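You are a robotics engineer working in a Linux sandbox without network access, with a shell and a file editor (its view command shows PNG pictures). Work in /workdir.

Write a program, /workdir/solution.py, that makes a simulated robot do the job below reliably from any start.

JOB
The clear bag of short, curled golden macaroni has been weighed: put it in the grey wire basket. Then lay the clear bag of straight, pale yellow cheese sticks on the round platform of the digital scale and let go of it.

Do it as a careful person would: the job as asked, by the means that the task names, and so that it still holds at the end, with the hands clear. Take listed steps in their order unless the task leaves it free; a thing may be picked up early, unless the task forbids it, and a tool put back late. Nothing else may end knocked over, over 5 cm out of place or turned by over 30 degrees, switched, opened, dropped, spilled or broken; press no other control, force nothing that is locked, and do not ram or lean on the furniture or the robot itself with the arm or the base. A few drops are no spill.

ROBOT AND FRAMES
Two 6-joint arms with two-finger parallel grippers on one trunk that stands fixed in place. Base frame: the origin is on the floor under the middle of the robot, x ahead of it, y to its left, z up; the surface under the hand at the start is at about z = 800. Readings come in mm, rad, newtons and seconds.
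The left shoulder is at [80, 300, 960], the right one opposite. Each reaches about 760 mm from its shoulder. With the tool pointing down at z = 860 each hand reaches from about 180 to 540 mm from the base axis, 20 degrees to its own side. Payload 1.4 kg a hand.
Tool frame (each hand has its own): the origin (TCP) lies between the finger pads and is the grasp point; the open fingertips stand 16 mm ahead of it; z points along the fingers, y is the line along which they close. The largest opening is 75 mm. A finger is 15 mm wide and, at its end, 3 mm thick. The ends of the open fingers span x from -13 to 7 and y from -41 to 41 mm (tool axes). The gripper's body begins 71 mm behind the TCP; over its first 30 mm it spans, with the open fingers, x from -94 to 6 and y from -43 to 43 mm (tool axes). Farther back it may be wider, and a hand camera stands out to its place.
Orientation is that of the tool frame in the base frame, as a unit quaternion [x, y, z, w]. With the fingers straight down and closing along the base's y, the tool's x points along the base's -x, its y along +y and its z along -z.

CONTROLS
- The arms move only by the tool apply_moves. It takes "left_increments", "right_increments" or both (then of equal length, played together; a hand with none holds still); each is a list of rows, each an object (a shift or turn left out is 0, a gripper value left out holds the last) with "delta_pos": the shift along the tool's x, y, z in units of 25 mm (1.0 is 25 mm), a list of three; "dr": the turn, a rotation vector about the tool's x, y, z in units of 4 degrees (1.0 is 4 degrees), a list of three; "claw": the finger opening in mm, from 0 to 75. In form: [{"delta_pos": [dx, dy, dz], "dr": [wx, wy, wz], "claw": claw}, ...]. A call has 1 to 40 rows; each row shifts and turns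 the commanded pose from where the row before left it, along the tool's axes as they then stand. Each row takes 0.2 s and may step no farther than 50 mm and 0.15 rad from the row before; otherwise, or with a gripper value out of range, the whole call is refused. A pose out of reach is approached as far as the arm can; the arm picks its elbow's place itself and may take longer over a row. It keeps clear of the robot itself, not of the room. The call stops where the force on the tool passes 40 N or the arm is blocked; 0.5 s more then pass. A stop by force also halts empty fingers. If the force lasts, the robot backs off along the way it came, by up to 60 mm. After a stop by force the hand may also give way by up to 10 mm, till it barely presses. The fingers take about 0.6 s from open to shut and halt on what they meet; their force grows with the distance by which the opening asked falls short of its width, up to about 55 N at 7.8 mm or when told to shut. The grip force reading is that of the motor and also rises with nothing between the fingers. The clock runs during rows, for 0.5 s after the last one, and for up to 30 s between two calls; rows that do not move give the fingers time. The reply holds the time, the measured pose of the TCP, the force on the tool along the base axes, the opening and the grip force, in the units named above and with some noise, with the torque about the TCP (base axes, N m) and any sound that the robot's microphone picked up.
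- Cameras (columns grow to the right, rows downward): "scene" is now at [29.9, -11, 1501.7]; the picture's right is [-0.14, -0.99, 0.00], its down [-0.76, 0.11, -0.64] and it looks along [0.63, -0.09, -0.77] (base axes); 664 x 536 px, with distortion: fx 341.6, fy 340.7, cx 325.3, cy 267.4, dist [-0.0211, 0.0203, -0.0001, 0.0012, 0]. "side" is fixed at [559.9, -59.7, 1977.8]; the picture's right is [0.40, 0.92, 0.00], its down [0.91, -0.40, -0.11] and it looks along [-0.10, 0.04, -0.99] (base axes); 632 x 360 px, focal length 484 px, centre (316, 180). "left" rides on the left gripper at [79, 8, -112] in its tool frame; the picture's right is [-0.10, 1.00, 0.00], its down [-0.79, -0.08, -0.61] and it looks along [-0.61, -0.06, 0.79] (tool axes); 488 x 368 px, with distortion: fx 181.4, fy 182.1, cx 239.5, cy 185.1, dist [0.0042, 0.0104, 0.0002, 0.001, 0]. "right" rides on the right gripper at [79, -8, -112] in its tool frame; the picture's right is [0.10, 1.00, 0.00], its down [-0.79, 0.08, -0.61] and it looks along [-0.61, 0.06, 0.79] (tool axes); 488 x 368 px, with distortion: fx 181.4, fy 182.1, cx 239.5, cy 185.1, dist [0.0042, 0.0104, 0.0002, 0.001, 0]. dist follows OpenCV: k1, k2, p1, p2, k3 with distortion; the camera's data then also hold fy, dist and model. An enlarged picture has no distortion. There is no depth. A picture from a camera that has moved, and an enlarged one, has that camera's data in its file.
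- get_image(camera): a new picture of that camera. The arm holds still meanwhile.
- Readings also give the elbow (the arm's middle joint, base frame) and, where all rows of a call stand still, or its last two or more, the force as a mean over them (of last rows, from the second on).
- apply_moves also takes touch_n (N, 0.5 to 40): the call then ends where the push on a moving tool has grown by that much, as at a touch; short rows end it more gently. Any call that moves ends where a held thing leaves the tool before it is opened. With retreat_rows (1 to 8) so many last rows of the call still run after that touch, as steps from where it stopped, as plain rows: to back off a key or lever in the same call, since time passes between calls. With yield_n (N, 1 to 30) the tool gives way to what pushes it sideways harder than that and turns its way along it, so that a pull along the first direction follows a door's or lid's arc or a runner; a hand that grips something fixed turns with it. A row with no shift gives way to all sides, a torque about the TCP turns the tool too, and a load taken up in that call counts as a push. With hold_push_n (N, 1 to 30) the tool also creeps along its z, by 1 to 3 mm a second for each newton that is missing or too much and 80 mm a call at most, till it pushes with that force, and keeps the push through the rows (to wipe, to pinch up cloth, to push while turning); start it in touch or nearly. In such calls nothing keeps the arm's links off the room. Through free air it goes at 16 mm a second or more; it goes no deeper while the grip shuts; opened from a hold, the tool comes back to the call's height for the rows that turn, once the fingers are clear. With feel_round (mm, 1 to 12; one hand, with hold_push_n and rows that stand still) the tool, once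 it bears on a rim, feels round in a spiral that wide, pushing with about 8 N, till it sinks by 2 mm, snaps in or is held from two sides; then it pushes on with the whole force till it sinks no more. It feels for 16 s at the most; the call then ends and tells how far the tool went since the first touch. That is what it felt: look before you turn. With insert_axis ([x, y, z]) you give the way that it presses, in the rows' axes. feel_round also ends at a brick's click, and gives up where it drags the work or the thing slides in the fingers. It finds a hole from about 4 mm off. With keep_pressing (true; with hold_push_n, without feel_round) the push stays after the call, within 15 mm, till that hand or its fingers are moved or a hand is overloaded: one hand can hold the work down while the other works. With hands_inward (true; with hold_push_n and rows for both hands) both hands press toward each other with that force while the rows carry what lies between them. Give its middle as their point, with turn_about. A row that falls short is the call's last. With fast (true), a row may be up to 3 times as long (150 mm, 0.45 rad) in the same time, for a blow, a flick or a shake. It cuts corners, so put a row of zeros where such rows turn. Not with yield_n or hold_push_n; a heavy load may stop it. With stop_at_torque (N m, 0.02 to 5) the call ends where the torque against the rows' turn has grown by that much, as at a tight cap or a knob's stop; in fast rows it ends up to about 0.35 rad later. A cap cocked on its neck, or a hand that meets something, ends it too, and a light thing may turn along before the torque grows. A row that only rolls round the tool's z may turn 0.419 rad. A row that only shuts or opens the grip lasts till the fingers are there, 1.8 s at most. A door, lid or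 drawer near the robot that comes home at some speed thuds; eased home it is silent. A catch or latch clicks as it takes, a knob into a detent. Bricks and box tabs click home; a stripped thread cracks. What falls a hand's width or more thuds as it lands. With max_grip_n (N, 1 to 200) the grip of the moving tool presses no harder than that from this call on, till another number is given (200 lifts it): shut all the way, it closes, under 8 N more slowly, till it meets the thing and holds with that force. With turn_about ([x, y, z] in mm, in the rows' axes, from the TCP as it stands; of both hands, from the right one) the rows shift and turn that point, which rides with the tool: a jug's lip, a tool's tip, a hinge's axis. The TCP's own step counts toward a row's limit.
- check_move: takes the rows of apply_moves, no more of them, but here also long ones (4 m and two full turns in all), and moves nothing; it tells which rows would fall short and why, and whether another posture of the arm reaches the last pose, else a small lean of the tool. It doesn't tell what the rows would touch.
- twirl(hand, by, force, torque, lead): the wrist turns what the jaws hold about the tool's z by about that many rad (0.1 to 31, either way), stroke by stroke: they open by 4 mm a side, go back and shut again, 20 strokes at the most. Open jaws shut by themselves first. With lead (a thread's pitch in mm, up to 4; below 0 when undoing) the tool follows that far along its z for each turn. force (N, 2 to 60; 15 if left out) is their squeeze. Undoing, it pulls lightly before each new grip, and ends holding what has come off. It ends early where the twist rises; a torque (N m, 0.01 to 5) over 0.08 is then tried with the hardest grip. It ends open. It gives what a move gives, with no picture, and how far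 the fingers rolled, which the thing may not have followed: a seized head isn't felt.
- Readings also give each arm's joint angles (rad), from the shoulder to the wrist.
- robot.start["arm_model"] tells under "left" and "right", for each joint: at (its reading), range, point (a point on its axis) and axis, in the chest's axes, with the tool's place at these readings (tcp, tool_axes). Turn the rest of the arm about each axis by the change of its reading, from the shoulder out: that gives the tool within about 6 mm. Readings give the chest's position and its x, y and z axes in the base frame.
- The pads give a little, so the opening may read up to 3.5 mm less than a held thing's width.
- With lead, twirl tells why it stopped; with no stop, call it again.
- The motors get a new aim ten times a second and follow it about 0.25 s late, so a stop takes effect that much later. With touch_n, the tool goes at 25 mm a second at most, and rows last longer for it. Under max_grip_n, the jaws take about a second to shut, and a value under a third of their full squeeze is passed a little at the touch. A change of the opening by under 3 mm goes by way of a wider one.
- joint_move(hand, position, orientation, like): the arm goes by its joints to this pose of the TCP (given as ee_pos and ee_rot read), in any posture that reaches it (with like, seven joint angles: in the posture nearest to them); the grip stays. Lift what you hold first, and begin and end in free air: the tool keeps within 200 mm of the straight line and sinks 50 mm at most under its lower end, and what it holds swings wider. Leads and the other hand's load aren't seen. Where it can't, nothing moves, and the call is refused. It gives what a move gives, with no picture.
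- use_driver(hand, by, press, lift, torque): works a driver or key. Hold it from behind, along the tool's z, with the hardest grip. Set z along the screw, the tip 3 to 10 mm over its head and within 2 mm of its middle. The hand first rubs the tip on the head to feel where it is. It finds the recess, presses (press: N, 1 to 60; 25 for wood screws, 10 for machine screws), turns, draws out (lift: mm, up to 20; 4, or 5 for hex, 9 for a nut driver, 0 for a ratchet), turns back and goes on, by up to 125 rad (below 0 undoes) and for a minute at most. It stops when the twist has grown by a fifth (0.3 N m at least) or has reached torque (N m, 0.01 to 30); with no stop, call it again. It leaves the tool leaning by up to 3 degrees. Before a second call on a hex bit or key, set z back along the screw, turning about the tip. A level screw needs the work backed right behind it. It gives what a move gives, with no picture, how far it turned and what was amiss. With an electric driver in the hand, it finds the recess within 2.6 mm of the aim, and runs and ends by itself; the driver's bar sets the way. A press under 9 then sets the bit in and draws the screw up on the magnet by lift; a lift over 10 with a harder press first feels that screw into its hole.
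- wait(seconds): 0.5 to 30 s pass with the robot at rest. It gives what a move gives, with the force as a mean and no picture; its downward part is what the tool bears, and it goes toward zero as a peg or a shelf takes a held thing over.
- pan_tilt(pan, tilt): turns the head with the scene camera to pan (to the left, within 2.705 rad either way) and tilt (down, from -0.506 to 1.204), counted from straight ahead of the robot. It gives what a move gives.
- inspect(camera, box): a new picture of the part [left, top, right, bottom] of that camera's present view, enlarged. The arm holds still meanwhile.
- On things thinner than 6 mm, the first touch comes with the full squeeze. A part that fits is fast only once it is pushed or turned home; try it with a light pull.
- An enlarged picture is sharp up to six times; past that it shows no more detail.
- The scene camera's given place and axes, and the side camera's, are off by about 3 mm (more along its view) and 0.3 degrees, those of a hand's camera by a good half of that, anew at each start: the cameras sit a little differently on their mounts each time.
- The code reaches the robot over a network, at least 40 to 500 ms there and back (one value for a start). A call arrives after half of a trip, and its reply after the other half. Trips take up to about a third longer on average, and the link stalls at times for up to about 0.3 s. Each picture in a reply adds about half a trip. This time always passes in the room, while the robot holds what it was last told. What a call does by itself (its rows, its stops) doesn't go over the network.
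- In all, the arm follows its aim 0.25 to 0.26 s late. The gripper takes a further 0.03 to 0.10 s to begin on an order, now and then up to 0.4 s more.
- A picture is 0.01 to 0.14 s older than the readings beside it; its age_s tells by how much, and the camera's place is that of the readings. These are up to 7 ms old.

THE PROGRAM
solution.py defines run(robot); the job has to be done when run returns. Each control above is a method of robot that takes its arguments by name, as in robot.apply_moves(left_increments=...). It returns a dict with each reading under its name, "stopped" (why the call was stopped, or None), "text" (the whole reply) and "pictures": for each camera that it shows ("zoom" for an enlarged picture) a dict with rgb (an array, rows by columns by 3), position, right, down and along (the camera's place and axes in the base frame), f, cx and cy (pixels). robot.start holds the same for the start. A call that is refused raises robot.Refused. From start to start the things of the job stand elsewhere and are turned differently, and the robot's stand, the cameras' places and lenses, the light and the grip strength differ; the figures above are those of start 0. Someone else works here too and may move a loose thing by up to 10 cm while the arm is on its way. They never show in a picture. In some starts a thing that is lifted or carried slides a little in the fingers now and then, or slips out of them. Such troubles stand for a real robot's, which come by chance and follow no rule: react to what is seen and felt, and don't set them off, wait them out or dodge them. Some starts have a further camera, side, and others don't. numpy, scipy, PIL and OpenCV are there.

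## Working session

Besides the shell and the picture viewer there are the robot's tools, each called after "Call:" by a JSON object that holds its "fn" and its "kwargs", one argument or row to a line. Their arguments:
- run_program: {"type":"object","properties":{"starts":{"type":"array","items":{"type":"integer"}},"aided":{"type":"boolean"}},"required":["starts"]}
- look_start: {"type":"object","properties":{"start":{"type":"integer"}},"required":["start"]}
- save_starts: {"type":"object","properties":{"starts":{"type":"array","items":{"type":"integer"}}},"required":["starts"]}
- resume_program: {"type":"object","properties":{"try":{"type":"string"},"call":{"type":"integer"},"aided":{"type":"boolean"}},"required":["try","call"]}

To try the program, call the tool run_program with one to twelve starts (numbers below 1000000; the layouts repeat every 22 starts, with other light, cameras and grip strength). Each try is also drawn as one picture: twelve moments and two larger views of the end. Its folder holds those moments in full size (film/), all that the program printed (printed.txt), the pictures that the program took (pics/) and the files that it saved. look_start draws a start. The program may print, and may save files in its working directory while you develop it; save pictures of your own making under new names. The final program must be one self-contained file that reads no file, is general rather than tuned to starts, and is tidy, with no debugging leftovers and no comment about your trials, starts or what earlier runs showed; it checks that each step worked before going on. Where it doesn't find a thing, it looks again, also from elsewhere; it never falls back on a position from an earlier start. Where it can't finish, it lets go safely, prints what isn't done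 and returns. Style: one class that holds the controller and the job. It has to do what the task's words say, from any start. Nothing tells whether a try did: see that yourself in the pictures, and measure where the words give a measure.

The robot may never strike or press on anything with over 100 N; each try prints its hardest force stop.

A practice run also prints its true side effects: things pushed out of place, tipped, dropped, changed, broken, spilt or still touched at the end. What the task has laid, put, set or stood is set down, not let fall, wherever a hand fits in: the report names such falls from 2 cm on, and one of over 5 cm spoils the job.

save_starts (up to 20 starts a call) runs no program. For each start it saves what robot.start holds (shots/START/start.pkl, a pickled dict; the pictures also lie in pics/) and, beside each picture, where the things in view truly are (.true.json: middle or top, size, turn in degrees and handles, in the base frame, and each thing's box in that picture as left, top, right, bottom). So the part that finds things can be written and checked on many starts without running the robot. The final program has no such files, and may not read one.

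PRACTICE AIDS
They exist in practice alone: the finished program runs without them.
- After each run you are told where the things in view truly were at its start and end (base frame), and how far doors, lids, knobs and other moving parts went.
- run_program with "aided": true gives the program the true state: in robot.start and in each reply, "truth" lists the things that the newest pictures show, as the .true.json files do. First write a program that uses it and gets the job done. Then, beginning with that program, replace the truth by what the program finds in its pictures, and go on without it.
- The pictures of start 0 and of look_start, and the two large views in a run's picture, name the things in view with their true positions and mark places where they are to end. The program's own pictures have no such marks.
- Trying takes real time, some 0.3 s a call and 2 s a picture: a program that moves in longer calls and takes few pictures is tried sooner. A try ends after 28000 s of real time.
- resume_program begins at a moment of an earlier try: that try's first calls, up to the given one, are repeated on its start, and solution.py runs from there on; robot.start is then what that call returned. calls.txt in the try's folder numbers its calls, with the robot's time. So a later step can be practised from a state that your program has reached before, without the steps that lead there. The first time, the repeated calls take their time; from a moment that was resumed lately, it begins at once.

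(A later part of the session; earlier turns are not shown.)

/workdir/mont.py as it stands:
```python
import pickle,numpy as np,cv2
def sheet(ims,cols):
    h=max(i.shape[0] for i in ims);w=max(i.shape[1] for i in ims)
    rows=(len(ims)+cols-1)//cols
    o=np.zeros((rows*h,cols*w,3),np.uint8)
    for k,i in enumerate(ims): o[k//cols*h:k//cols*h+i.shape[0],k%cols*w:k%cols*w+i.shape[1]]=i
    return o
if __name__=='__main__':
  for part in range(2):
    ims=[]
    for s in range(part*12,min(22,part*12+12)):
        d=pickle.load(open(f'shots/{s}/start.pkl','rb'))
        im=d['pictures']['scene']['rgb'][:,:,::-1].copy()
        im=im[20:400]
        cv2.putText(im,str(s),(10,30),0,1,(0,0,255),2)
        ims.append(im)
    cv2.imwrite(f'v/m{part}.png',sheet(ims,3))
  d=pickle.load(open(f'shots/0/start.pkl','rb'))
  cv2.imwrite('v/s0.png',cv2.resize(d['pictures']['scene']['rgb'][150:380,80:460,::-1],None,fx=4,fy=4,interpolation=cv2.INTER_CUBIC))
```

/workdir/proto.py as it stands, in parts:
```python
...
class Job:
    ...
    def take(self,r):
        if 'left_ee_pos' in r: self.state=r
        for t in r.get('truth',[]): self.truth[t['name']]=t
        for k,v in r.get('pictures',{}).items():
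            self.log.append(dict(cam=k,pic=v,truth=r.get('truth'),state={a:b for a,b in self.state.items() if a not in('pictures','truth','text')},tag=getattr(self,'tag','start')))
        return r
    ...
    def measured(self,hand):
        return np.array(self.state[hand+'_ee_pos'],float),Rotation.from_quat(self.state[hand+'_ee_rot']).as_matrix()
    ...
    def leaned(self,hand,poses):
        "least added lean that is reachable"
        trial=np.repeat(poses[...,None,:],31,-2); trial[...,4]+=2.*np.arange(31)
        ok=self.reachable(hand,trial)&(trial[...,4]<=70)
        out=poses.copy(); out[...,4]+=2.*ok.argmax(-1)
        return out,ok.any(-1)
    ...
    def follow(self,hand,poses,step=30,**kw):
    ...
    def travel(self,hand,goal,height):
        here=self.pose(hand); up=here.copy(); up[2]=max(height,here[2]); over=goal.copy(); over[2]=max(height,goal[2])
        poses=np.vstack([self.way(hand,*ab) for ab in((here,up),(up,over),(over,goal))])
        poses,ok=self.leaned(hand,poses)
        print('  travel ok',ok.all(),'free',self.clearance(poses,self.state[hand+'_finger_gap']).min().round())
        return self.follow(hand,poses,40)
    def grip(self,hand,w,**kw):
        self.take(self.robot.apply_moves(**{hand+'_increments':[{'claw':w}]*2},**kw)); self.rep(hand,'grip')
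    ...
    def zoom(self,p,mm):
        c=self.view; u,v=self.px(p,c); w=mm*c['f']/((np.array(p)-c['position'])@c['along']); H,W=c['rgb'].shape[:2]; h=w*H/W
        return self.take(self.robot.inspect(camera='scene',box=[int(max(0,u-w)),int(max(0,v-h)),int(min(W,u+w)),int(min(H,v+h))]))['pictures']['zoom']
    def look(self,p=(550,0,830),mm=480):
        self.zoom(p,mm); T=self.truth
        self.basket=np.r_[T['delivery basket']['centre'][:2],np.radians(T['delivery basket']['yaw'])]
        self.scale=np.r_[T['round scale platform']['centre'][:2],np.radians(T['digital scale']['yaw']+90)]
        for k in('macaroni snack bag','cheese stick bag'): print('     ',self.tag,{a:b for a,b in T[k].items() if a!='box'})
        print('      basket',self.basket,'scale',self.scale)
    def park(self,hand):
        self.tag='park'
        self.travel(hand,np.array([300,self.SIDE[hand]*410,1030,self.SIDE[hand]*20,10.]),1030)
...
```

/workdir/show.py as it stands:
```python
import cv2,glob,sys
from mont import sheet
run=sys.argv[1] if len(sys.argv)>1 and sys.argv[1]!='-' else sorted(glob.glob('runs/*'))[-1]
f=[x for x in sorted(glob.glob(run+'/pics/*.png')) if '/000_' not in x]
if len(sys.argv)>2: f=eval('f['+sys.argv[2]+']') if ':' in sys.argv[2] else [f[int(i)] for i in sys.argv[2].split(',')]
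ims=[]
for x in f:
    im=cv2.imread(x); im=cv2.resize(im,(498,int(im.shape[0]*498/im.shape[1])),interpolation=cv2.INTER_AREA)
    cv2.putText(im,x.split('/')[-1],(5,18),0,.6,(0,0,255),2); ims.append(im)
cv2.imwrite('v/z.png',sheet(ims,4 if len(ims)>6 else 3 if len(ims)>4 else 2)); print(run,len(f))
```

```bash
cd /workdir; grep -v "basket \[" runs/006_start12/printed.txt | cut -c1-200 | sed -e "s/{'name': //" | grep -v "survey\|start " | awk '!/cheese stick/ || /pinched|lift/' | head -75 | awk '!(NR>45 && /macaroni/)'; python3 show.py runs/006_start12 2:
```

```text
  travel ok True free 20.0
[4.0] park right p[ 298.2 -410.  1027.3] err[-1.8  0.  -2.7] rot[-0.1  0.7 -0. ] F[ 0.3 -1.8  0.4] gap 75.0 gf 0.1 stop None []
  travel ok True free 135.0
[6.8] park left p[ 300.5  409.5 1030.5] err[ 0.5 -0.5  0.5] rot[0.3 0.7 0.2] F[2.1 0.5 2.5] gap 74.8 gf 0.1 stop None []
  column right [615.    9.  966.   29.1  48. ] [615.    9.  852.   29.1  44. ] free 19.3 6.074814551623422
  travel ok True free 43.0
[11.9] hover maca right p[617.7   8.3 969.9] err[ 2.7 -0.7  3.9] rot[ 0.6 -0.6 -0.4] F[-9.6 -6.4 -3.6] gap 75.0 gf 0.1 stop None []
      hover maca 'macaroni snack bag', 'centre': [615.0, 9.0, 851.0], 'size': [124.0, 136.0, 30.0], 'yaw': -90.0, 'tilt': 0, 'foot_top_z': [836.0, 866.0]}
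[13.7] down right p[616.4   8.2 895.1] err[ 1.4 -0.8  5.1] rot[ 0.4 -0.3 -0.4] F[-14.   -6.6  -1.9] gap 75.0 gf 0.1 stop None []
[15.1] down right p[622.7  10.9 873.9] err[ 7.7  1.9 15.9] rot[ 1.2 -2.1 -0.5] F[3.5 2.4 3.8] gap 74.9 gf 0.0 stop None []
[16.0] down right p[622.6  11.7 869.5] err[ 7.6  2.7 19.5] rot[ 1.3 -2.2 -0.3] F[4.4 3.1 4.4] gap 74.9 gf 0.1 stop None []
[17.0] down right p[623.7  13.6 869. ] err[ 8.7  4.6 27. ] rot[ 1.7 -2.7 -0.2] F[1.9 0.8 5. ] gap 74.9 gf 0.0 stop None []
[22.8] grip right p[625.8  13.8 866.4] err[10.8  4.8 24.4] rot[ 1.9 -3.4 -0.2] F[7.6 5.1 3.7] gap 10.5 gf 13.6 stop None []
      pinched 'macaroni snack bag', 'centre': [620.0, 10.0, 850.0], 'corners': [[671.0, -23.0, 845.0], [683.0, 70.0, 836.0], [564.0, 68.0, 852.0], [559.0, -59.0, 867.0]], 'top_z': 876.0}
      pinched 'cheese stick bag', 'centre': [729.0, 280.0, 813.0], 'size': [126.0, 127.0, 26.0], 'yaw': -93.0, 'tilt': 0, 'foot_top_z': [800.0, 826.0]}
[25.9] lift right p[614.5   6.6 952.6] err[ -0.5  -2.4 -13.4] rot[-0.8  1.4 -0.1] F[-1.7 -2.2 -1.9] gap 4.6 gf 21.9 stop None []
      lift 'macaroni snack bag', 'centre': [608.0, -2.0, 927.0], 'corners': [[663.0, -21.0, 933.0], [658.0, 72.0, 931.0], [539.0, 39.0, 928.0], [569.0, -86.0, 923.0]], 'top_z': 951.0}
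      lift 'cheese stick bag', 'centre': [729.0, 280.0, 813.0], 'size': [126.0, 127.0, 26.0], 'yaw': -93.0, 'tilt': 0, 'foot_top_z': [800.0, 826.0]}
  column right [ 590.  -230.  1030.    15.5   36. ] [ 590.  -230.   822.    15.5   20. ] free 27.0 17.61420148397292
  travel ok True free 52.0
[29.4] over basket right p[ 591.7 -231.8 1020.5] err[ 1.7 -1.8 -9.5] rot[-0.1  0.9 -0.2] F[8.4 0.7 3.1] gap 4.1 gf 19.0 stop None []
      over basket 'macaroni snack bag', 'centre': [581.0, -235.0, 1000.0], 'corners': [[634.0, -262.0, 1011.0], [644.0, -175.0, 988.0], [520.0, -184.0, 989.0], [526.0, -305.0, 1025.0]], 'top_
[31.9] into right p[ 586.7 -232.9  867.7] err[ -3.3  -2.9 -11. ] rot[-0.1  1.4 -0.3] F[10.8  0.7  0.7] gap 3.8 gf 16.2 stop None []
[33.6] into right p[ 588.8 -230.6  836.8] err[-1.2 -0.6  8.8] rot[ 0.2 -0.1 -0.1] F[6.  0.5 4.2] gap 3.7 gf 15.4 stop None []
[34.6] into right p[ 590.1 -229.4  834.6] err[ 0.1  0.6 14.6] rot[ 0.4 -0.4 -0.1] F[11.   0.8  6.1] gap 3.5 gf 16.8 stop None []
[35.6] into right p[ 590.3 -229.8  838. ] err[0.3 0.2 4. ] rot[ 0.4 -0.5 -0.1] F[-8.7 -1.   0.1] gap 3.3 gf 16.5 stop None []
      into 'macaroni snack bag', 'centre': [573.0, -233.0, 826.0], 'corners': [[642.0, -184.0, 808.0], [527.0, -167.0, 824.0], [508.0, -285.0, 867.0], [620.0, -280.0, 823.0]], 'top_z': 873.0}
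[41.5] grip right p[ 591.2 -229.1  838.8] err[1.2 0.9 4.8] rot[ 0.3 -0.4 -0. ] F[-3.7 -0.1 -0.1] gap 60.2 gf 0.1 stop None []
[44.4] into right p[ 591.  -228.3 1026. ] err[ 1.   1.7 -4. ] rot[-0.4  0.5  0. ] F[11.3  1.3  4.1] gap 60.2 gf 0.0 stop None []
      released 'macaroni snack bag', 'centre': [575.0, -245.0, 820.0], 'corners': [[660.0, -208.0, 816.0], [536.0, -168.0, 820.0], [490.0, -288.0, 824.0], [622.0, -307.0, 815.0]], 'top_z': 84
  travel ok True free 65.0
[48.0] park right p[ 300.1 -407.6 1027.3] err[ 0.1  2.4 -2.7] rot[-0.1 -0.  -0.3] F[ 0.1  0.8 -0.1] gap 60.2 gf 0.1 stop None []
  column left [729.  280.  930.   -1.7  54. ] [729.  280.  816.   -1.7  50. ] free 4.0 -10.979264502728483
  travel ok True free 108.0
[53.1] hover chee left p[726.8 281.6 941. ] err[-2.2  1.6 11. ] rot[-0.2 -0.8  0.2] F[4.6 0.3 2.7] gap 74.8 gf 0.1 stop None []
      hover chee 'macaroni snack bag', 'centre': [575.0, -245.0, 820.0], 'corners': [[660.0, -208.0, 816.0], [536.0, -168.0, 820.0], [490.0, -288.0, 824.0], [622.0, -307.0, 815.0]], 'top_z': 
[54.9] down left p[728.8 280.7 868.2] err[-0.2  0.7 14.2] rot[-0.2 -0.8  0.1] F[ 7.8 -0.3  1. ] gap 74.8 gf 0.0 stop None []
[56.3] down left p[731.2 280.8 837. ] err[ 2.2  0.8 15. ] rot[-0.2 -1.1  0.1] F[-9.3  0.6  2.5] gap 74.8 gf 0.1 stop None []
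[57.3] down left p[733.2 280.  833.7] err[ 4.2  0.  19.7] rot[-0.2 -1.6  0.1] F[-9.1  0.5  2.9] gap 74.8 gf 0.1 stop None []
[63.1] grip left p[737.1 279.7 833.6] err[ 8.1 -0.3 19.6] rot[-0.1 -2.9  0.2] F[-1.6  0.   2.4] gap 1.8 gf 19.3 stop None []
      pinched 'macaroni snack bag', 'centre': [575.0, -245.0, 820.0], 'corners': [[660.0, -208.0, 816.0], [536.0, -168.0, 820.0], [490.0, -288.0, 824.0], [622.0, -307.0, 815.0]], 'top_z': 841
      pinched 'cheese stick bag', 'centre': [729.0, 283.0, 819.0], 'corners': [[798.0, 247.0, 836.0], [793.0, 326.0, 837.0], [681.0, 343.0, 825.0], [685.0, 216.0, 827.0]], 'top_z': 839.0}
[66.9] lift left p[725.3 280.7 910.8] err[ -3.7   0.7 -19.2] rot[0.1 2.6 0.3] F[0.3 0.  0.8] gap 0.1 gf 45.8 stop stopped in row 12 (left hand): the held thing left the tool; the commanded pose is now
      lift 'macaroni snack bag', 'centre': [575.0, -245.0, 820.0], 'corners': [[660.0, -208.0, 816.0], [536.0, -168.0, 820.0], [490.0, -288.0, 824.0], [622.0, -307.0, 815.0]], 'top_z': 841.0}
      lift 'cheese stick bag', 'centre': [777.0, 290.0, 815.0], 'corners': [[851.0, 336.0, 820.0], [734.0, 358.0, 816.0], [721.0, 226.0, 811.0], [842.0, 237.0, 831.0]], 'top_z': 833.0}
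  column left [600.   -1.  950.  -29.1  44. ] [600.   -1.  852.  -29.1  40. ] free 30.5 18.0
  travel ok True free 104.0
[70.5] over scale left p[602.1  -2.5 955.5] err[ 2.1 -1.5  5.5] rot[-0.7 -1.  -0. ] F[-1.7  0.2 -0.6] gap 0.1 gf 45.5 stop None []
[72.2] onto left p[599.   -2.6 894.7] err[-1.  -1.6  3.5] rot[-0.4 -0.4 -0.1] F[10.7 -5.9  2.3] gap 0.1 gf 45.3 stop None []
[73.6] onto left p[599.6  -2.2 865.9] err[-0.4 -1.2  7.9] rot[-0.5 -0.5  0. ] F[ 2.3 -2.   1.3] gap 0.1 gf 45.4 stop None []
[74.6] onto left p[599.7  -2.9 859.7] err[-0.3 -1.9  9.7] rot[-0.7 -0.9 -0.1] F[ 2.7 -0.9  1.8] gap 0.1 gf 45.7 stop None []
[75.6] onto left p[602.1  -3.8 858.9] err[ 2.1 -2.8 16.9] rot[-1.  -1.5 -0. ] F[-0.2  0.4  2.7] gap 0.1 gf 45.1 stop None []
[76.5] onto left p[599.3  -2.1 859.7] err[-0.7 -1.1  3.7] rot[-0.5 -0.6  0. ] F[-5.5  2.3 -1.3] gap 0.1 gf 45.5 stop None []
[78.6] grip left p[597.8  -7.2 861. ] err[-2.2 -6.2  5. ] rot[-1.4 -0.6 -0.5] F[ 1.4 -0.3 -0.1] gap 74.6 gf 0.1 stop None []
[81.2] onto left p[599.9  -2.3 942.9] err[-0.1 -1.3 -7.1] rot[ 0.3  0.9 -0.3] F[ 4.5 -2.7 -0.2] gap 74.6 gf 0.2 stop None []
  travel ok True free 75.0
[86.1] park left p[ 299.7  411.3 1028.6] err[-0.3  1.3 -1.4] rot[ 0.2 -0.2  0.2] F[-1.6 -1.  -1.1] gap 74.6 gf 0.1 stop None []
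runs/006_start12 23
```

View /workdir/v/z.png

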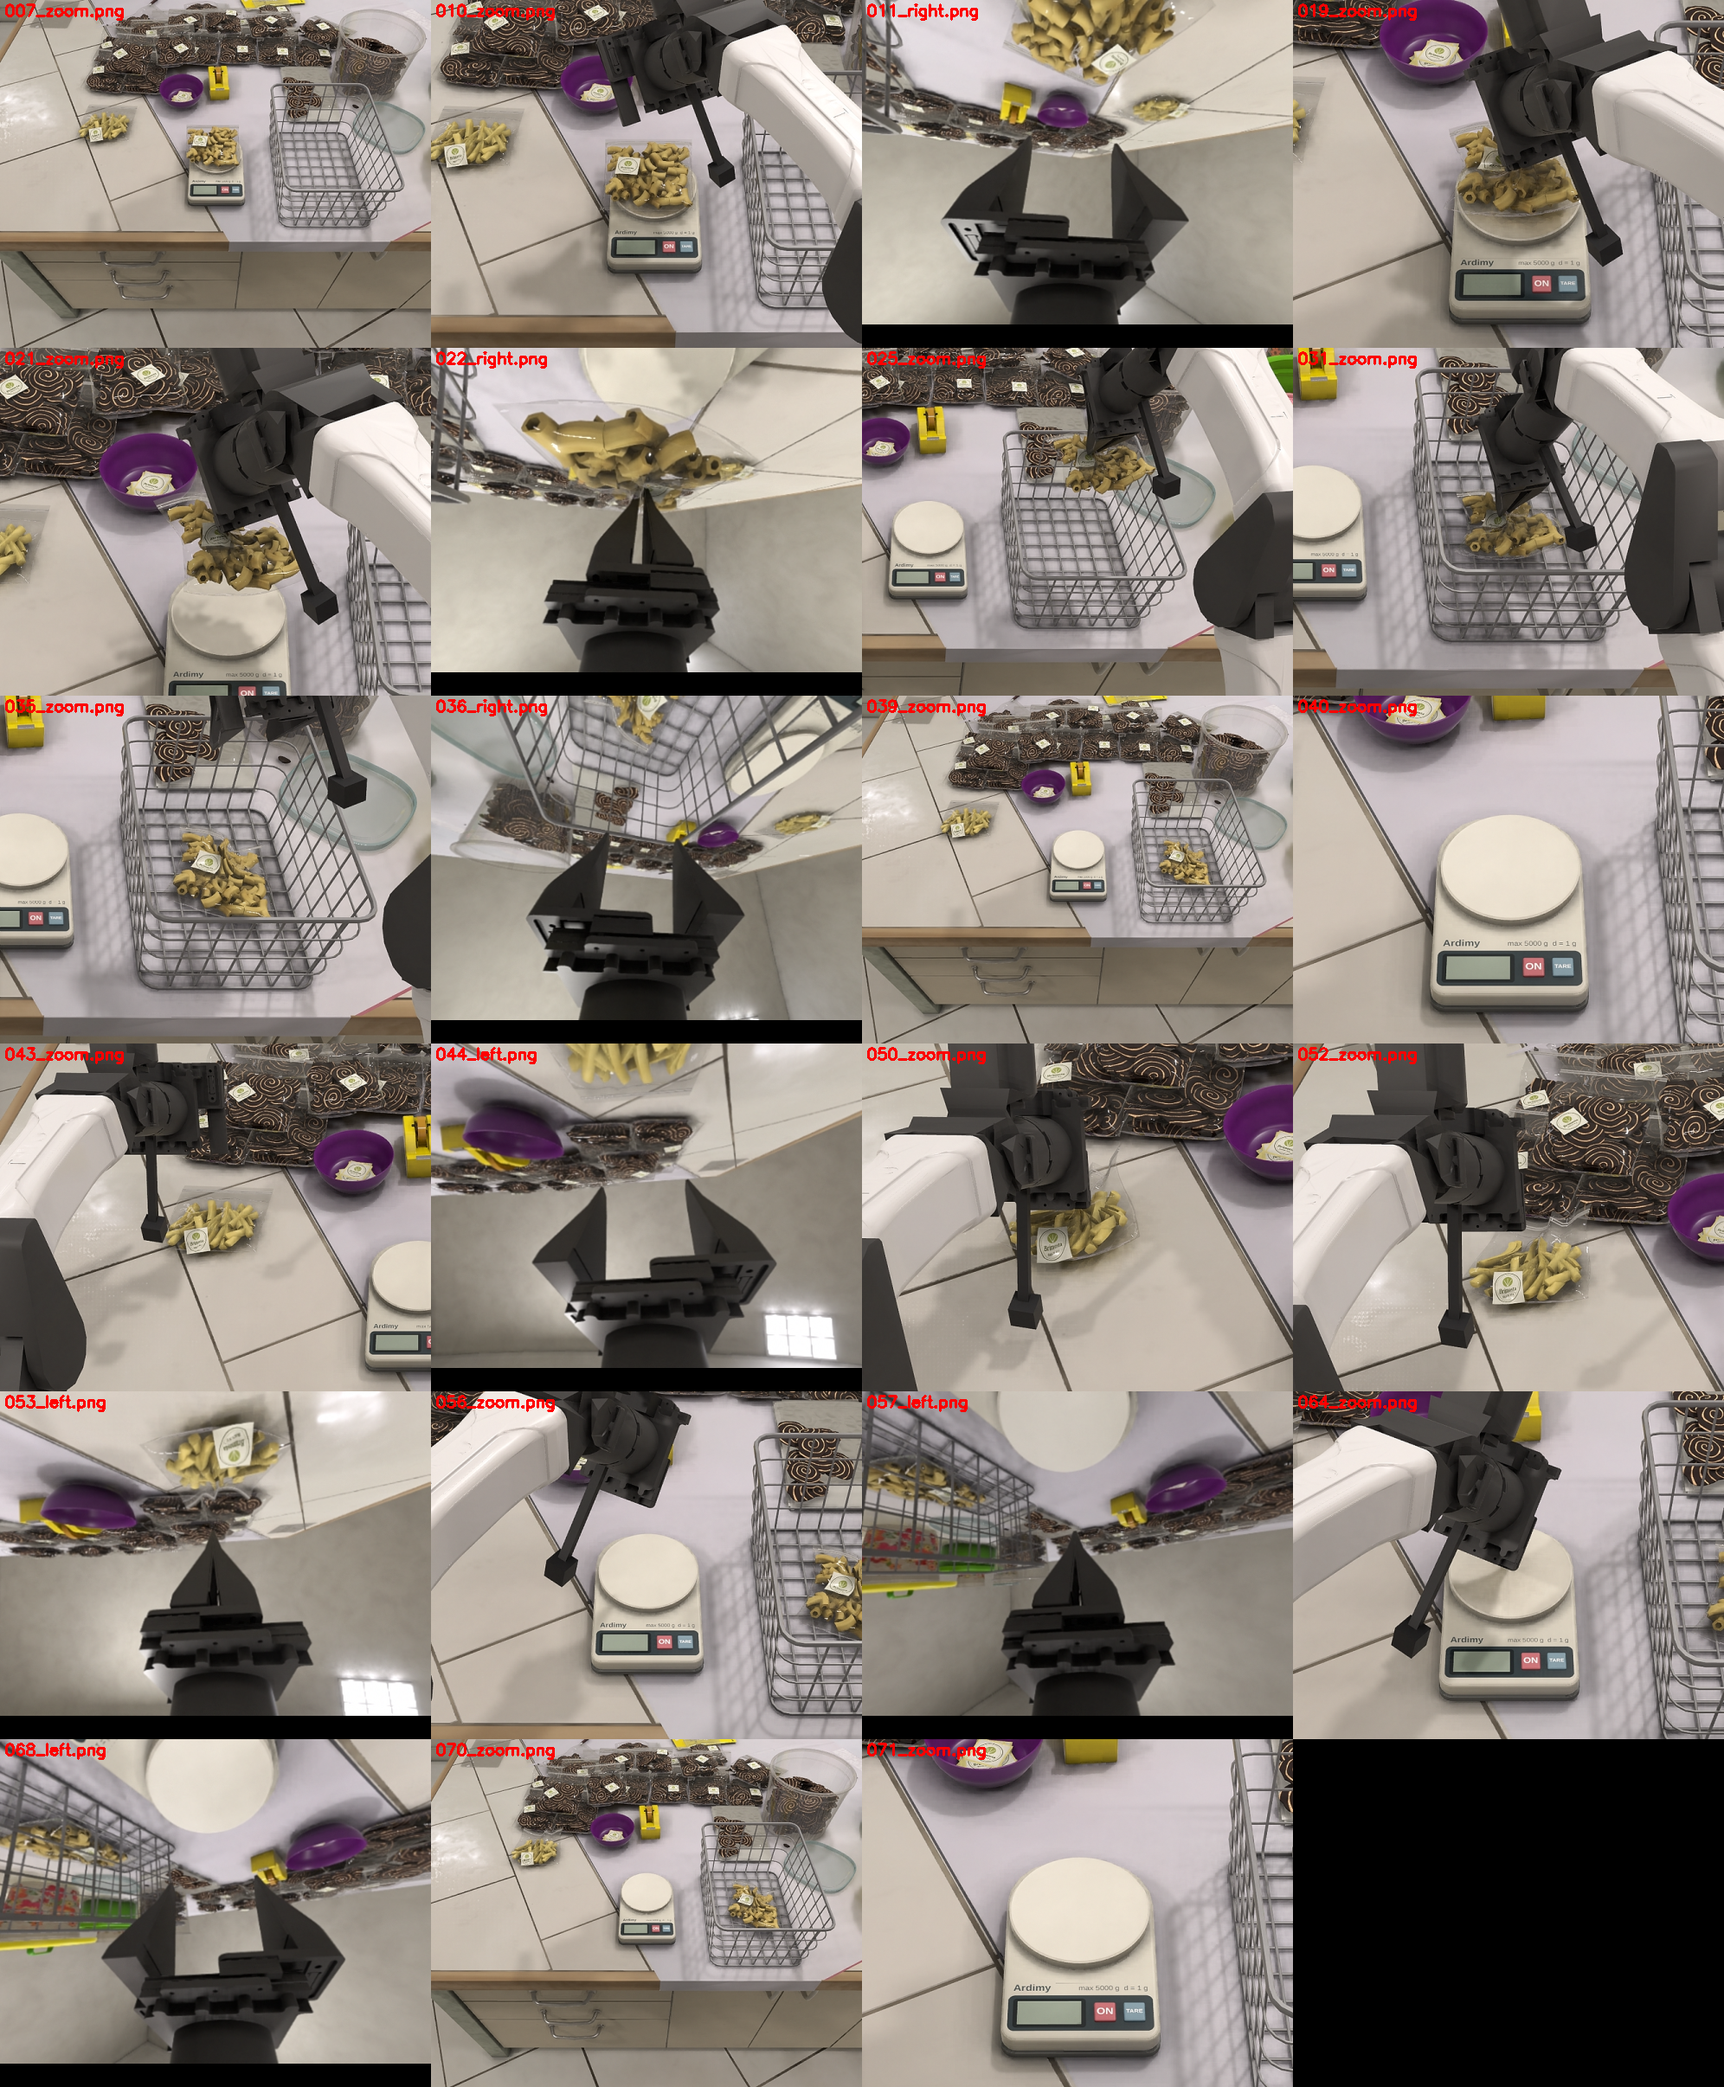

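```bash
cd /workdir; cat > e3.py <<'E'
import sys
def run(robot):
    j=Job(robot); j.tag='x'
    real=sys.stdout; sys.stdout=open('detail.txt','w')
    res=open('res.txt','w')
    j.look(); h='left'; name='cheese stick bag'
    j.park('left')
    def bag():
        j.zoom(j.truth[name]['centre'],250); return j.truth[name]
    home=np.array(bag()['centre'],float)
    for lean,press,force in [(35,15,20),(35,30,20),(35,45,20),(35,15,45),(35,30,45),(35,45,45),(10,15,20),(10,30,20),(10,30,45)]:
        t=bag(); b=np.array(t['centre'],float)
        out=b[:2]-j.arms[h]['axis']; az=np.arctan2(out[1],out[0]); u=np.array([np.cos(az),np.sin(az)])
        pose=np.r_[b[:2]-u*16*np.sin(np.radians(lean)),880,np.degrees(az),lean]
        pose=j.leaned(h,pose)[0]
        j.travel(h,pose,880)
        low=pose.copy(); low[2]=835; j.follow(h,low,15)
        low[2]=816-press; low[:2]-=u*.3*press; j.follow(h,low,6)
        z0=j.measured(h)[0][2]; F=j.state[h+'_ft_force'][2]
        j.grip(h,0,max_grip_n=force)
        z1=j.measured(h)[0][2]; g1=j.state[h+'_finger_gap']
        up=pose.copy(); up[2]=870; ok=j.follow(h,up,8)
        j.take(robot.wait(seconds=1.)); g2=j.state[h+'_finger_gap']
        t=bag(); rel=np.array(t['centre'])-j.measured(h)[0]; j.take(robot.get_image(camera=h))
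        j.take(robot.wait(seconds=10.)); t=bag(); rel1=np.array(t['centre'])-j.measured(h)[0]
        ok2=ok and j.follow(h,[up+[0,0,45,0,0],up]*4,50)
        t=bag(); rel2=np.array(t['centre'])-j.measured(h)[0]; g3=j.state[h+'_finger_gap']
        print(pose[4],press,force,'z',z0,z1,'F',F,'gap',g1,g2,g3,ok,ok2,'rel',rel,rel1,rel2,file=res,flush=True)
        up[:2]=home[:2]-rel2[:2]; up=j.leaned(h,up)[0]; j.follow(h,up); up[2]=815; j.follow(h,up,10); j.grip(h,75); up[2]=900; j.follow(h,j.leaned(h,up)[0])
    sys.stdout=real
E
cat proto.py e3.py > solution.py
```

```text
(no output)
```

Call:
{"fn": "run_program", "kwargs": {
  "starts": [1,17],
  "aided": true
}}

```text
start 1: the program ran to its end; ended at 298 s after 155 calls; force stops 1, the hardest at 40 N; side effects: none; picture: runs/007_start1/film.png
truly, at the start (base frame, mm): macaroni snack bag middle [565.0, -41.0, 851.0], turned -90.0 degrees; delivery basket middle [510.0, -280.0, 875.0], turned 0.0 degrees; cheese stick bag middle [504.0, 193.0, 813.0], turned 63.0 degrees; round scale platform middle [550.0, -50.0, 831.0], turned -90.0 degrees; tare key middle [450.0, -92.0, 826.0], slid to -0.0 (shut 0.0, open 2.0); power key middle [450.0, -69.0, 826.0], slid to -0.0 (shut 0.0, open 2.0); digital scale middle [520.0, -50.0, 814.0], turned -90.0 degrees; spiral cracker middle [711.0, -265.0, 816.0], turned -80.0 degrees; see-through lid middle [663.0, -491.0, 806.0], turned -42.0 degrees; spiral cracker middle [733.0, -262.0, 823.0], turned 29.0 degrees; spiral cracker middle [758.0, -311.0, 816.0], turned -5.0 degrees; spiral cracker middle [762.0, -285.0, 821.0], turned -20.0 degrees; spiral cracker middle [762.0, -261.0, 816.0], turned 10.0 degrees; spiral cracker middle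 [786.0, -279.0, 827.0], turned 5.0 degrees; spiral cracker middle [771.0, -447.0, 878.0], turned -118.0 degrees; round flowered jar middle [569.0, -668.0, 886.0], turned 110.0 degrees
truly, at the end (base frame, mm): macaroni snack bag middle [565.0, -41.0, 851.0], turned -90.0 degrees; delivery basket middle [510.0, -280.0, 875.0], turned 0.0 degrees; cheese stick bag middle [504.0, 188.0, 814.0]; round scale platform middle [550.0, -50.0, 831.0], turned -90.0 degrees; tare key middle [450.0, -92.0, 826.0], slid to -0.0 (shut 0.0, open 2.0); power key middle [450.0, -69.0, 826.0], slid to -0.0 (shut 0.0, open 2.0); digital scale middle [520.0, -50.0, 814.0], turned -90.0 degrees; label backing middle [764.0, 49.0, 808.0], turned -30.0 degrees; snack label middle [765.0, 47.0, 809.0], turned -80.0 degrees; label backing middle [765.0, 47.0, 809.0], turned -80.0 degrees; spiral cracker middle [711.0, -265.0, 816.0], turned -80.0 degrees; label bowl middle [772.0, 43.0, 822.0], turned -90.0 degrees; snack label middle [770.0, 35.0, 809.0], turned -65.0 degrees; label backing middle [770.0, 35.0, 808.0], turned -65.0 degrees; snack label middle [776.0, 41.0, 810.0], turned -112.0 degrees; label backing middle [776.0, 41.0, 810.0], turned -112.0 degrees
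truly, parts that move: tare key slides from 0 (shut) to 2 (open) mm: -0 at the start, -0 to -0 on the way, -0 at the end; power key slides from 0 (shut) to 2 (open) mm: -0 at the start, -0 to -0 on the way, -0 at the end; second bag cabinet drawer slides from 0 (shut) to 455 (open) mm: 0 at the start, 0 to 0 on the way, 0 at the end

start 17: the program ran to its end; ended at 313 s after 156 calls; force stops 1, the hardest at 40 N; side effects: none; picture: runs/007_start17/film.png
truly, at the start (base frame, mm): macaroni snack bag middle [565.0, 9.0, 851.0], turned -90.0 degrees; delivery basket middle [510.0, -230.0, 875.0], turned 0.0 degrees; cheese stick bag middle [604.0, 267.0, 813.0], turned 147.0 degrees; round scale platform middle [550.0, 0.0, 831.0], turned -90.0 degrees; tare key middle [450.0, -42.0, 826.0], slid to -0.0 (shut 0.0, open 2.0); power key middle [450.0, -19.0, 826.0], slid to -0.0 (shut 0.0, open 2.0); digital scale middle [520.0, 0.0, 814.0], turned -90.0 degrees; spiral cracker middle [711.0, -215.0, 816.0], turned -80.0 degrees; spiral cracker middle [733.0, -212.0, 823.0], turned 29.0 degrees; see-through lid middle [663.0, -441.0, 806.0], turned -42.0 degrees; spiral cracker middle [758.0, -261.0, 816.0], turned -5.0 degrees; spiral cracker middle [762.0, -235.0, 821.0], turned -20.0 degrees; spiral cracker middle [762.0, -211.0, 816.0], turned 10.0 degrees; spiral cracker middle [786.0, -229.0, 827.0], turned 5.0 degrees; zip bag bundle middle [797.0, -259.0, 806.0], turned -91.0 degrees; spiral cracker middle [771.0, -397.0, 878.0], turned -118.0 degrees
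truly, at the end (base frame, mm): macaroni snack bag middle [565.0, 9.0, 851.0], turned -90.0 degrees; delivery basket middle [510.0, -230.0, 875.0], turned 0.0 degrees; cheese stick bag middle [649.0, 231.0, 821.0]; round scale platform middle [550.0, 0.0, 831.0], turned -90.0 degrees; tare key middle [450.0, -42.0, 826.0], slid to -0.0 (shut 0.0, open 2.0); power key middle [450.0, -19.0, 826.0], slid to -0.0 (shut 0.0, open 2.0); label backing middle [764.0, 99.0, 808.0], turned -30.0 degrees; snack label middle [765.0, 97.0, 809.0], turned -80.0 degrees; label backing middle [765.0, 97.0, 809.0], turned -80.0 degrees; cracker bag middle [869.0, 201.0, 821.0], turned -96.0 degrees; label bowl middle [772.0, 93.0, 822.0], turned -90.0 degrees; cracker bag middle [877.0, 304.0, 819.0], turned -101.0 degrees; snack label middle [776.0, 91.0, 810.0], turned -112.0 degrees; label backing middle [776.0, 91.0, 810.0], turned -112.0 degrees; snack label middle [770.0, 85.0, 809.0], turned -65.0 degrees; label backing middle [770.0, 85.0, 808.0], turned -65.0 degrees
truly, parts that move: tare key slides from 0 (shut) to 2 (open) mm: -0 at the start, -0 to -0 on the way, -0 at the end; power key slides from 0 (shut) to 2 (open) mm: -0 at the start, -0 to -0 on the way, -0 at the end
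```

```bash
cd /workdir; cat runs/007*/res.txt; python3 - <<'E'
import glob,cv2
from mont import sheet
f=sorted(glob.glob('runs/007*/pics/*left.png')); f=[x for x in f if '/000' not in x]
cv2.imwrite('v/z.png',sheet([cv2.imread(x)[40:270,110:370] for x in f],6))
E
```

```text
35.0 15 20 z 816.6 815.3 F 5.2 gap 1.8 2.1 1.4 True True rel [ 9.5 -5.6 -6.8] [11.1 -6.4 -5.7] [10.9 -8.2 -6. ]
35.0 30 20 z 808.5 808.8 F 11.1 gap 9.4 3.5 3.0 True True rel [  2.7  -7.1 -12.6] [  1.6  -6.3 -12.7] [  3.   -2.8 -12.7]
35.0 45 20 z 806.8 805.6 F 6.2 gap 13.1 9.4 7.3 True True rel [ 8.3 -2.1 -9.2] [  7.7  -3.2 -11.2] [  3.5  -3.9 -12.8]
35.0 15 45 z 812.2 814.2 F 3.5 gap 4.5 4.0 2.6 True True rel [ 3.1 -3.2 -3.7] [  2.3  -4.7 -12.6] [  0.6  -5.5 -13.2]
35.0 30 45 z 808.4 810.8 F 8.7 gap 4.2 3.8 3.6 True True rel [ 5.6 -3.8 -8.7] [ 6.3 -5.9 -9.4] [ 8.  -5.9 -8.5]
35.0 45 45 z 806.6 810.1 F 19.6 gap 48.4 3.8 3.7 True True rel [ 3.  -0.1 -4.1] [ 1.1 -1.1 -5.7] [ 2.9 -1.4 -4.4]
10.0 15 20 z 846.7 843.3 F 3.1 gap 1.6 0.2 0.2 False False rel [ -6.1   5.7 -81.2] [ -6.2   5.7 -81.3] [ -6.2   5.7 -81.3]
10.0 30 20 z 815.8 816.0 F 10.7 gap 11.8 7.9 7.4 True True rel [ -5.7  -1.2 -10.7] [ -2.1  -3.1 -18.4] [ -1.6  -3.4 -18.1]
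10.0 30 45 z 816.2 816.9 F 12.4 gap 6.8 5.3 5.3 True True rel [  2.1  -6.4 -11.1] [ 5.2 -5.6 -9.9] [  5.6  -5.7 -10. ]
35.0 15 20 z 833.8 836.2 F 9.1 gap 12.5 5.5 4.8 True True rel [  3.6   5.2 -28.8] [  3.4   2.6 -30.5] [  4.3   3.5 -31.7]
35.0 30 20 z 833.6 836.4 F 12.8 gap 6.1 5.8 1.9 True True rel [ -4.7   5.7 -29. ] [ -3.8   3.7 -42.1] [ -6.9   3.3 -40.5]
35.0 45 20 z 833.2 834.8 F 11.8 gap 9.1 8.9 8.0 True True rel [  4.5   2.9 -24.8] [  4.    4.1 -26.1] [  3.5   2.8 -26.2]
35.0 15 45 z 834.8 834.7 F 8.1 gap 5.7 5.5 5.5 True True rel [  3.4  -1.4 -18.1] [  3.   -0.5 -19.4] [  2.7   0.3 -19.1]
35.0 30 45 z 830.4 833.3 F 15.9 gap 4.4 4.1 4.0 True True rel [ 10.2  -1.9 -12.3] [  9.   -3.4 -12.4] [  9.1  -3.4 -11.5]
35.0 45 45 z 832.7 834.6 F 15.9 gap 6.4 6.1 6.1 True True rel [ -0.7  -0.7 -24.5] [  0.   -0.6 -23.4] [ -1.1  -0.3 -23.6]
24.0 15 20 z 827.3 829.0 F 10.6 gap 5.5 5.2 5.0 True True rel [  1.1  -5.3 -15.4] [  0.7  -4.1 -15.9] [  7.   -4.8 -10. ]
22.0 30 20 z 825.2 826.8 F 13.0 gap 6.1 5.0 4.9 True True rel [ -0.1  -3.5 -12.5] [ -1.4  -3.8 -14.5] [  1.5  -3.1 -12.8]
22.0 30 45 z 825.8 827.4 F 12.1 gap 3.5 3.0 3.1 True True rel [ -5.4  -1.9 -11.7] [ -7.6  -1.6 -13.1] [-38.   -0.4 -47.4]
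```

View /workdir/v/z.png

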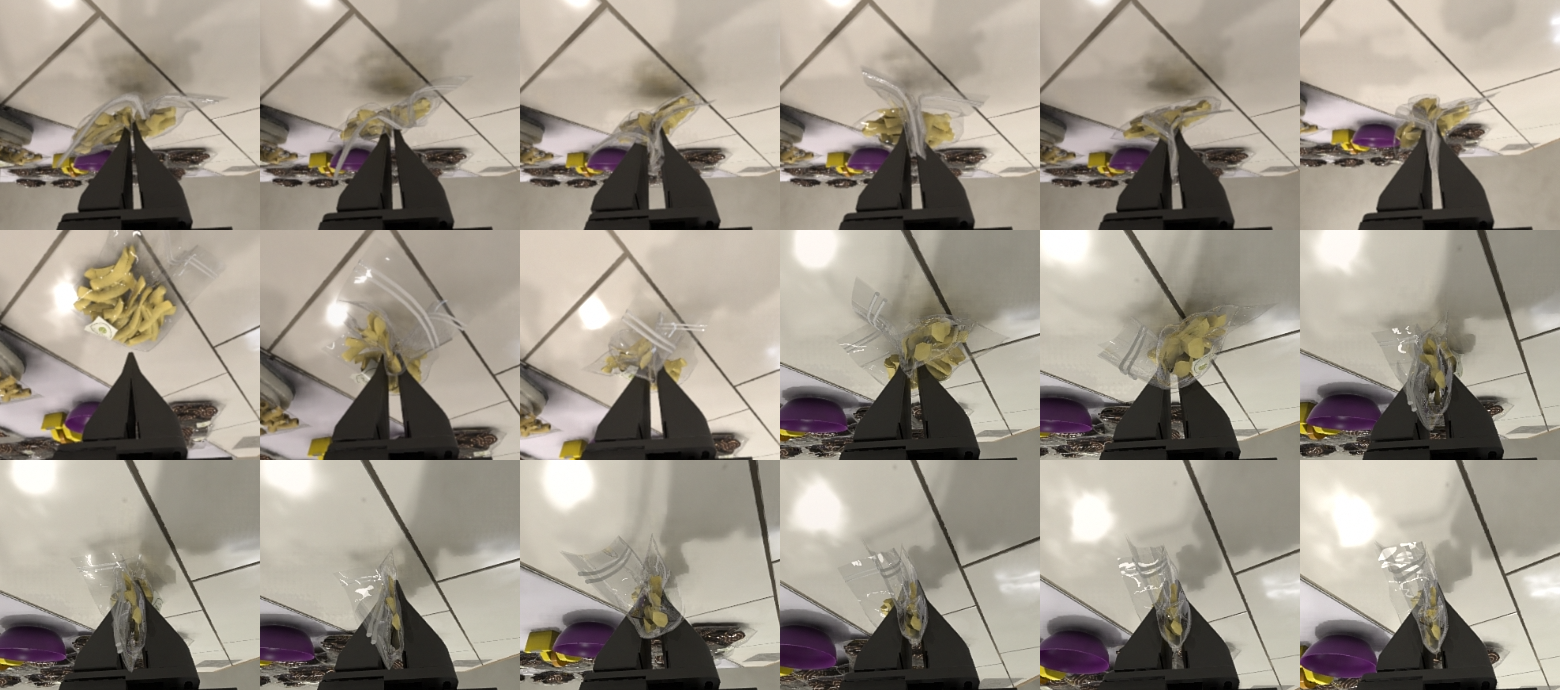

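```bash
cd /workdir; grep -h -B2 -A2 "stopped" runs/007*/detail.txt | cut -c1-420; grep -h "stopped" runs/006_start12/printed.txt; sed -n 1,16p runs/007_start17/detail.txt | cut -c1-180 | grep "^\["; grep -h "^\[" runs/006_start10/printed.txt | cut -c1-150 | grep "down\|grip\|lift\|into"
```

```text
[172.3] park left p[483.5 224.6 839.6] err[ 2.5 -2.   4.6] rot[-0.1 -0.4 -0.1] F[-0.9  0.   2.7] gap 75.1 gf 0.1 stop None []
[175.1] park left p[487.9 224.4 806.6] err[20.2 -4.5 35.6] rot[-0.1 -4.9  0.1] F[-11.   -0.9  19.6] gap 74.7 gf 0.2 stop None []
[176.0] grip left p[492.7 227.7 810.1] err[25.  -1.2 39.1] rot[ 0.9 -6.1  0.6] F[-3.3  1.1  0.9] gap 48.4 gf 1.7 stop stopped in row 1 (left hand): the force on the tool passed its limit at 40 N (the readings are from after the stop); the commanded pose is now the measured one ['stops so far: 1, the hardest at 40 N', 'stopped in row 1 (left hand): the force on the tool passed its limit at 40 N (the readings are from 
[179.2] park left p[489.1 225.1 895.1] err[ 8.1 -1.5 25.1] rot[ 0.6 -3.7  0.4] F[-0.8  0.7 -4.2] gap 3.8 gf 51.0 stop None ['stops so far: 1, the hardest at 40 N']
[194.3] park left p[492.1 222.4 909.4] err[11.1 -4.2 39.4] rot[ 0.3 -4.8  0.5] F[ 1.  -0.9  2.2] gap 3.7 gf 51.2 stop None ['stops so far: 1, the hardest at 40 N']
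--
[205.8] park left p[533.1 184.3 846.7] err[21.2 -4.4 45.7] rot[ 0.5 -5.9  0.4] F[2.4 0.5 3.1] gap 75.0 gf 0.0 stop None ['stops so far: 1, the hardest at 40 N']
[210.4] grip left p[532.3 184.7 843.3] err[20.4 -4.  42.3] rot[ 0.3 -5.5  0.5] F[-2.6  0.6  1.2] gap 1.6 gf 21.9 stop None ['stops so far: 1, the hardest at 40 N']
[213.3] park left p[527.2 185.3 897.2] err[10.9 -2.4 27.2] rot[ 0.7 -3.7  0.3] F[-0.4 -0.3  0.3] gap 0.2 gf 4.3 stop stopped in row 9 (left hand): the held thing left the tool; the commanded pose is now the measured one ['stops so far: 1, the hardest at 40 N', 'stopped in row 9 (left hand): the held thing left the tool; the commanded pose is now the measured one']
[227.4] park left p[510.7 187.  872.3] err[ 0.5 -0.3  2.3] rot[ 0.2 -0.3  0. ] F[-6.9  1.9 -0.5] gap 0.2 gf 4.3 stop None ['stops so far: 1, the hardest at 40 N']
[229.2] park left p[513.7 186.  829.7] err[ 3.5 -1.3 14.7] rot[ 0.1 -1.6  0. ] F[-0.5  0.5  4.1] gap 0.2 gf 3.8 stop None ['stops so far: 1, the hardest at 40 N']
--
[292.2] park left p[604.7 252.9 868.3] err[-0.5  0.7 -1.7] rot[-0.   0.1  0.2] F[-12.8   1.7  -2.3] gap 3.0 gf 52.1 stop None []
[306.9] park left p[613.  252.4 906.4] err[ 7.8  0.2 36.4] rot[-0.2 -1.8  0.2] F[-10.6   1.4  -0.9] gap 3.1 gf 52.0 stop None ['left hand out of reach, approached as far as the arm can: row 2 (row 2: joint 3 at its end (1 is at the shoulder); short by 23.0 mm and 0.0 rad)']
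[308.0] park left p[605.4 253.8 872.9] err[-36.6 -13.6   2.9] rot[0.8 9.9 0.2] F[12.4 -2.1  1.2] gap 3.3 gf 52.4 stop stopped in row 1 (left hand): the force on the tool passed its limit at 40 N (the readings are from after the stop); the commanded pose is now the measured one ['stops so far: 1, the hardest at 40 N', 'stopped in row 1 (left hand): the force on the tool passed its limit at 40 N (the readings are from 
[310.1] park left p[643.  264.7 809.9] err[ 1.  -2.7 -5.1] rot[-0.2  0.2  0.3] F[15.  -2.  -0.3] gap 3.3 gf 52.1 stop None ['stops so far: 1, the hardest at 40 N']
[311.6] grip left p[655.6 264.7 835.7] err[13.6 -2.7 20.7] rot[-0.4 -3.4  0.1] F[14.  -1.4  3.1] gap 74.0 gf 0.0 stop None ['stops so far: 1, the hardest at 40 N']
[66.9] lift left p[725.3 280.7 910.8] err[ -3.7   0.7 -19.2] rot[0.1 2.6 0.3] F[0.3 0.  0.8] gap 0.1 gf 45.8 stop stopped in row 12 (left hand): the held thing left the tool; the commanded pose is now the measured one ['stopped in row 12 (left hand): the held thing left the tool; the commanded pose is now the measured one']
[3.4] park left p[ 300.4  408.7 1029.3] err[ 0.4 -1.3 -0.7] rot[-0.   0.6  0.1] F[6.7 0.9 3.8] gap 75.0 gf 0.2 stop None []
[7.7] park left p[594.2 269.3 886.1] err[-0.6  1.7  6.1] rot[-0.1 -0.2  0.6] F[-3.3  0.9  0.2] gap 75.0 gf 0.1 stop None []
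[9.0] park left p[600.6 269.5 848.3] err[ 5.8  1.9 13.3] rot[-0.1 -1.3  0.6] F[3.2 0.2 2.7] gap 75.0 gf 0.2 stop None []
[10.9] park left p[604.2 269.3 833.8] err[13.9  1.5 32.8] rot[ 0.2 -3.7  0.6] F[4.1 0.4 9.1] gap 75.0 gf 0.1 stop None []
[15.7] grip left p[611.  276.3 836.2] err[20.7  8.5 35.2] rot[ 1.5 -5.6  1.3] F[0.6 1.3 8.1] gap 12.5 gf 13.5 stop None []
[18.2] park left p[590.3 270.9 855.4] err[ -4.5   3.3 -14.6] rot[0.4 1.7 0.3] F[-4.6  1.4 -3.4] gap 6.1 gf 19.4 stop None []
[33.8] park left p[595.7 268.5 875.7] err[0.9 0.9 5.7] rot[-0.  -0.5  0.1] F[2.5 0.4 1.7] gap 4.8 gf 20.1 stop None []
[35.0] park left p[596.1 266.6 869. ] err[-3.6  3.1 -1. ] rot[-0.1  0.1  0.1] F[-7.2  1.2 -0.8] gap 4.8 gf 18.8 stop None []
[36.9] park left p[608.2 264.4 836.6] err[ 8.5  0.9 21.6] rot[-0.2 -2.4  0.1] F[0.2 0.7 6. ] gap 4.7 gf 17.0 stop None []
[38.5] grip left p[613.4 256.2 838.1] err[13.7 -7.3 23.1] rot[-0.6 -4.  -1. ] F[-2.4  0.3  3.9] gap 75.0 gf 0.0 stop None []
[39.8] park left p[597.9 259.7 889.8] err[ -1.8  -3.8 -10.2] rot[-0.1  0.9 -0.7] F[ 0.  -0.7 -2.5] gap 75.1 gf 0.1 stop None []
[15.1] down right p[616.7  57.1 896.6] err[ 1.7 -1.9  6.6] rot[ 0.3 -0.4 -0.3] F[8.8 4.9 1.3] gap 74.9 gf 0.0 stop None []
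[16.5] down right p[620.6  59.8 875.7] err[ 5.6  0.8 17.7] rot[ 1.2 -1.7 -0.3] F[0.8 0.9 2.3] gap 74.8 gf 0.0 stop None []
[17.5] down right p[621.6  60.5 872.7] err[ 6.6  1.5 22.7] rot[ 1.3 -2.1 -0.3] F[-3.7 -2.   3.2] gap 74.8 gf 0.2 stop None []
[23.4] grip right p[623.9  64.  873. ] err[ 8.9  5.  23. ] rot[ 1.8 -3.   0.2] F[ 1.5 -0.1  2.6] gap 3.2 gf 17.1 stop None []
[26.6] lift right p[613.5  57.6 949.1] err[ -1.5  -1.4 -16.9] rot[-1.4  1.3  0.1] F[ 3.4  1.1 -1. ] gap 0.1 gf 52.7 stop None []
[32.8] into right p[ 603.9 -177.   880.3] err[-1.1  3.   1.6] rot[-0.3 -0.2  0.3] F[-11.5  -3.2  -1.7] gap 1.5 gf 23.0 stop None []
[34.6] into right p[ 609.6 -175.8  838.2] err[ 4.6  4.2 10.2] rot[ 0.2 -1.3  0.3] F[8.1 2.8 4.6] gap 1.3 gf 21.4 stop None []
[35.7] into right p[ 609.8 -175.9  837.8] err[ 4.8  4.1 17.8] rot[ 0.4 -1.8  0.3] F[10.2  3.4  6.6] gap 1.2 gf 22.4 stop None []
[36.8] into right p[ 608.  -176.5  840.6] err[3.  3.5 6.6] rot[ 0.2 -1.4  0.4] F[-0.8  0.4  1.6] gap 1.3 gf 22.5 stop None []
[38.4] grip right p[ 607.2 -181.2  842.6] err[ 2.2 -1.2  8.6] rot[-0.4 -0.8 -0.1] F[-5.  -1.2  1.8] gap 60.2 gf 0.0 stop None []
[41.5] into right p[ 604.9 -180.2 1023.8] err[-0.1 -0.2 -6.2] rot[ 0.1  0.8 -0.2] F[14.   2.9  5.1] gap 60.2 gf 0.1 stop None []
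[52.0] down left p[568.4 240.3 861.7] err[1.4 2.3 7.7] rot[-0.  -1.   0.1] F[-9.5  1.1  0.9] gap 74.7 gf 0.1 stop None []
[53.4] down left p[571.3 239.5 832.9] err[ 4.3  1.5 10.9] rot[-0.  -1.3  0. ] F[ 1.9 -0.3  2.8] gap 74.7 gf 0.1 stop None []
[54.5] down left p[572.  239.4 828.1] err[ 5.   1.4 14.1] rot[-0.1 -1.5  0.1] F[-0.9  0.1  4.3] gap 74.6 gf 0.1 stop None []
[55.5] down left p[572.6 239.4 825.1] err[ 5.6  1.4 19.1] rot[-0.1 -1.8  0. ] F[-2.4  0.5  3.7] gap 74.6 gf 0.1 stop None []
[62.0] grip left p[575.5 237.6 818.9] err[ 8.5 -0.4 12.9] rot[-0.2 -2.2  0.1] F[-2.6 -0.2  3.8] gap 3.9 gf 22.5 stop None []
[65.3] lift left p[565.9 239.4 918.8] err[ -1.1   1.4 -11.2] rot[0.1 1.5 0.1] F[ 0.7  0.1 -2.3] gap 3.9 gf 18.8 stop None []
[77.4] grip left p[603.6  48.1 857.3] err[ 4.6 -1.9  9.3] rot[-0.9 -1.1  0.2] F[-7.   3.1  0. ] gap 73.7 gf 0.0 stop None []
```

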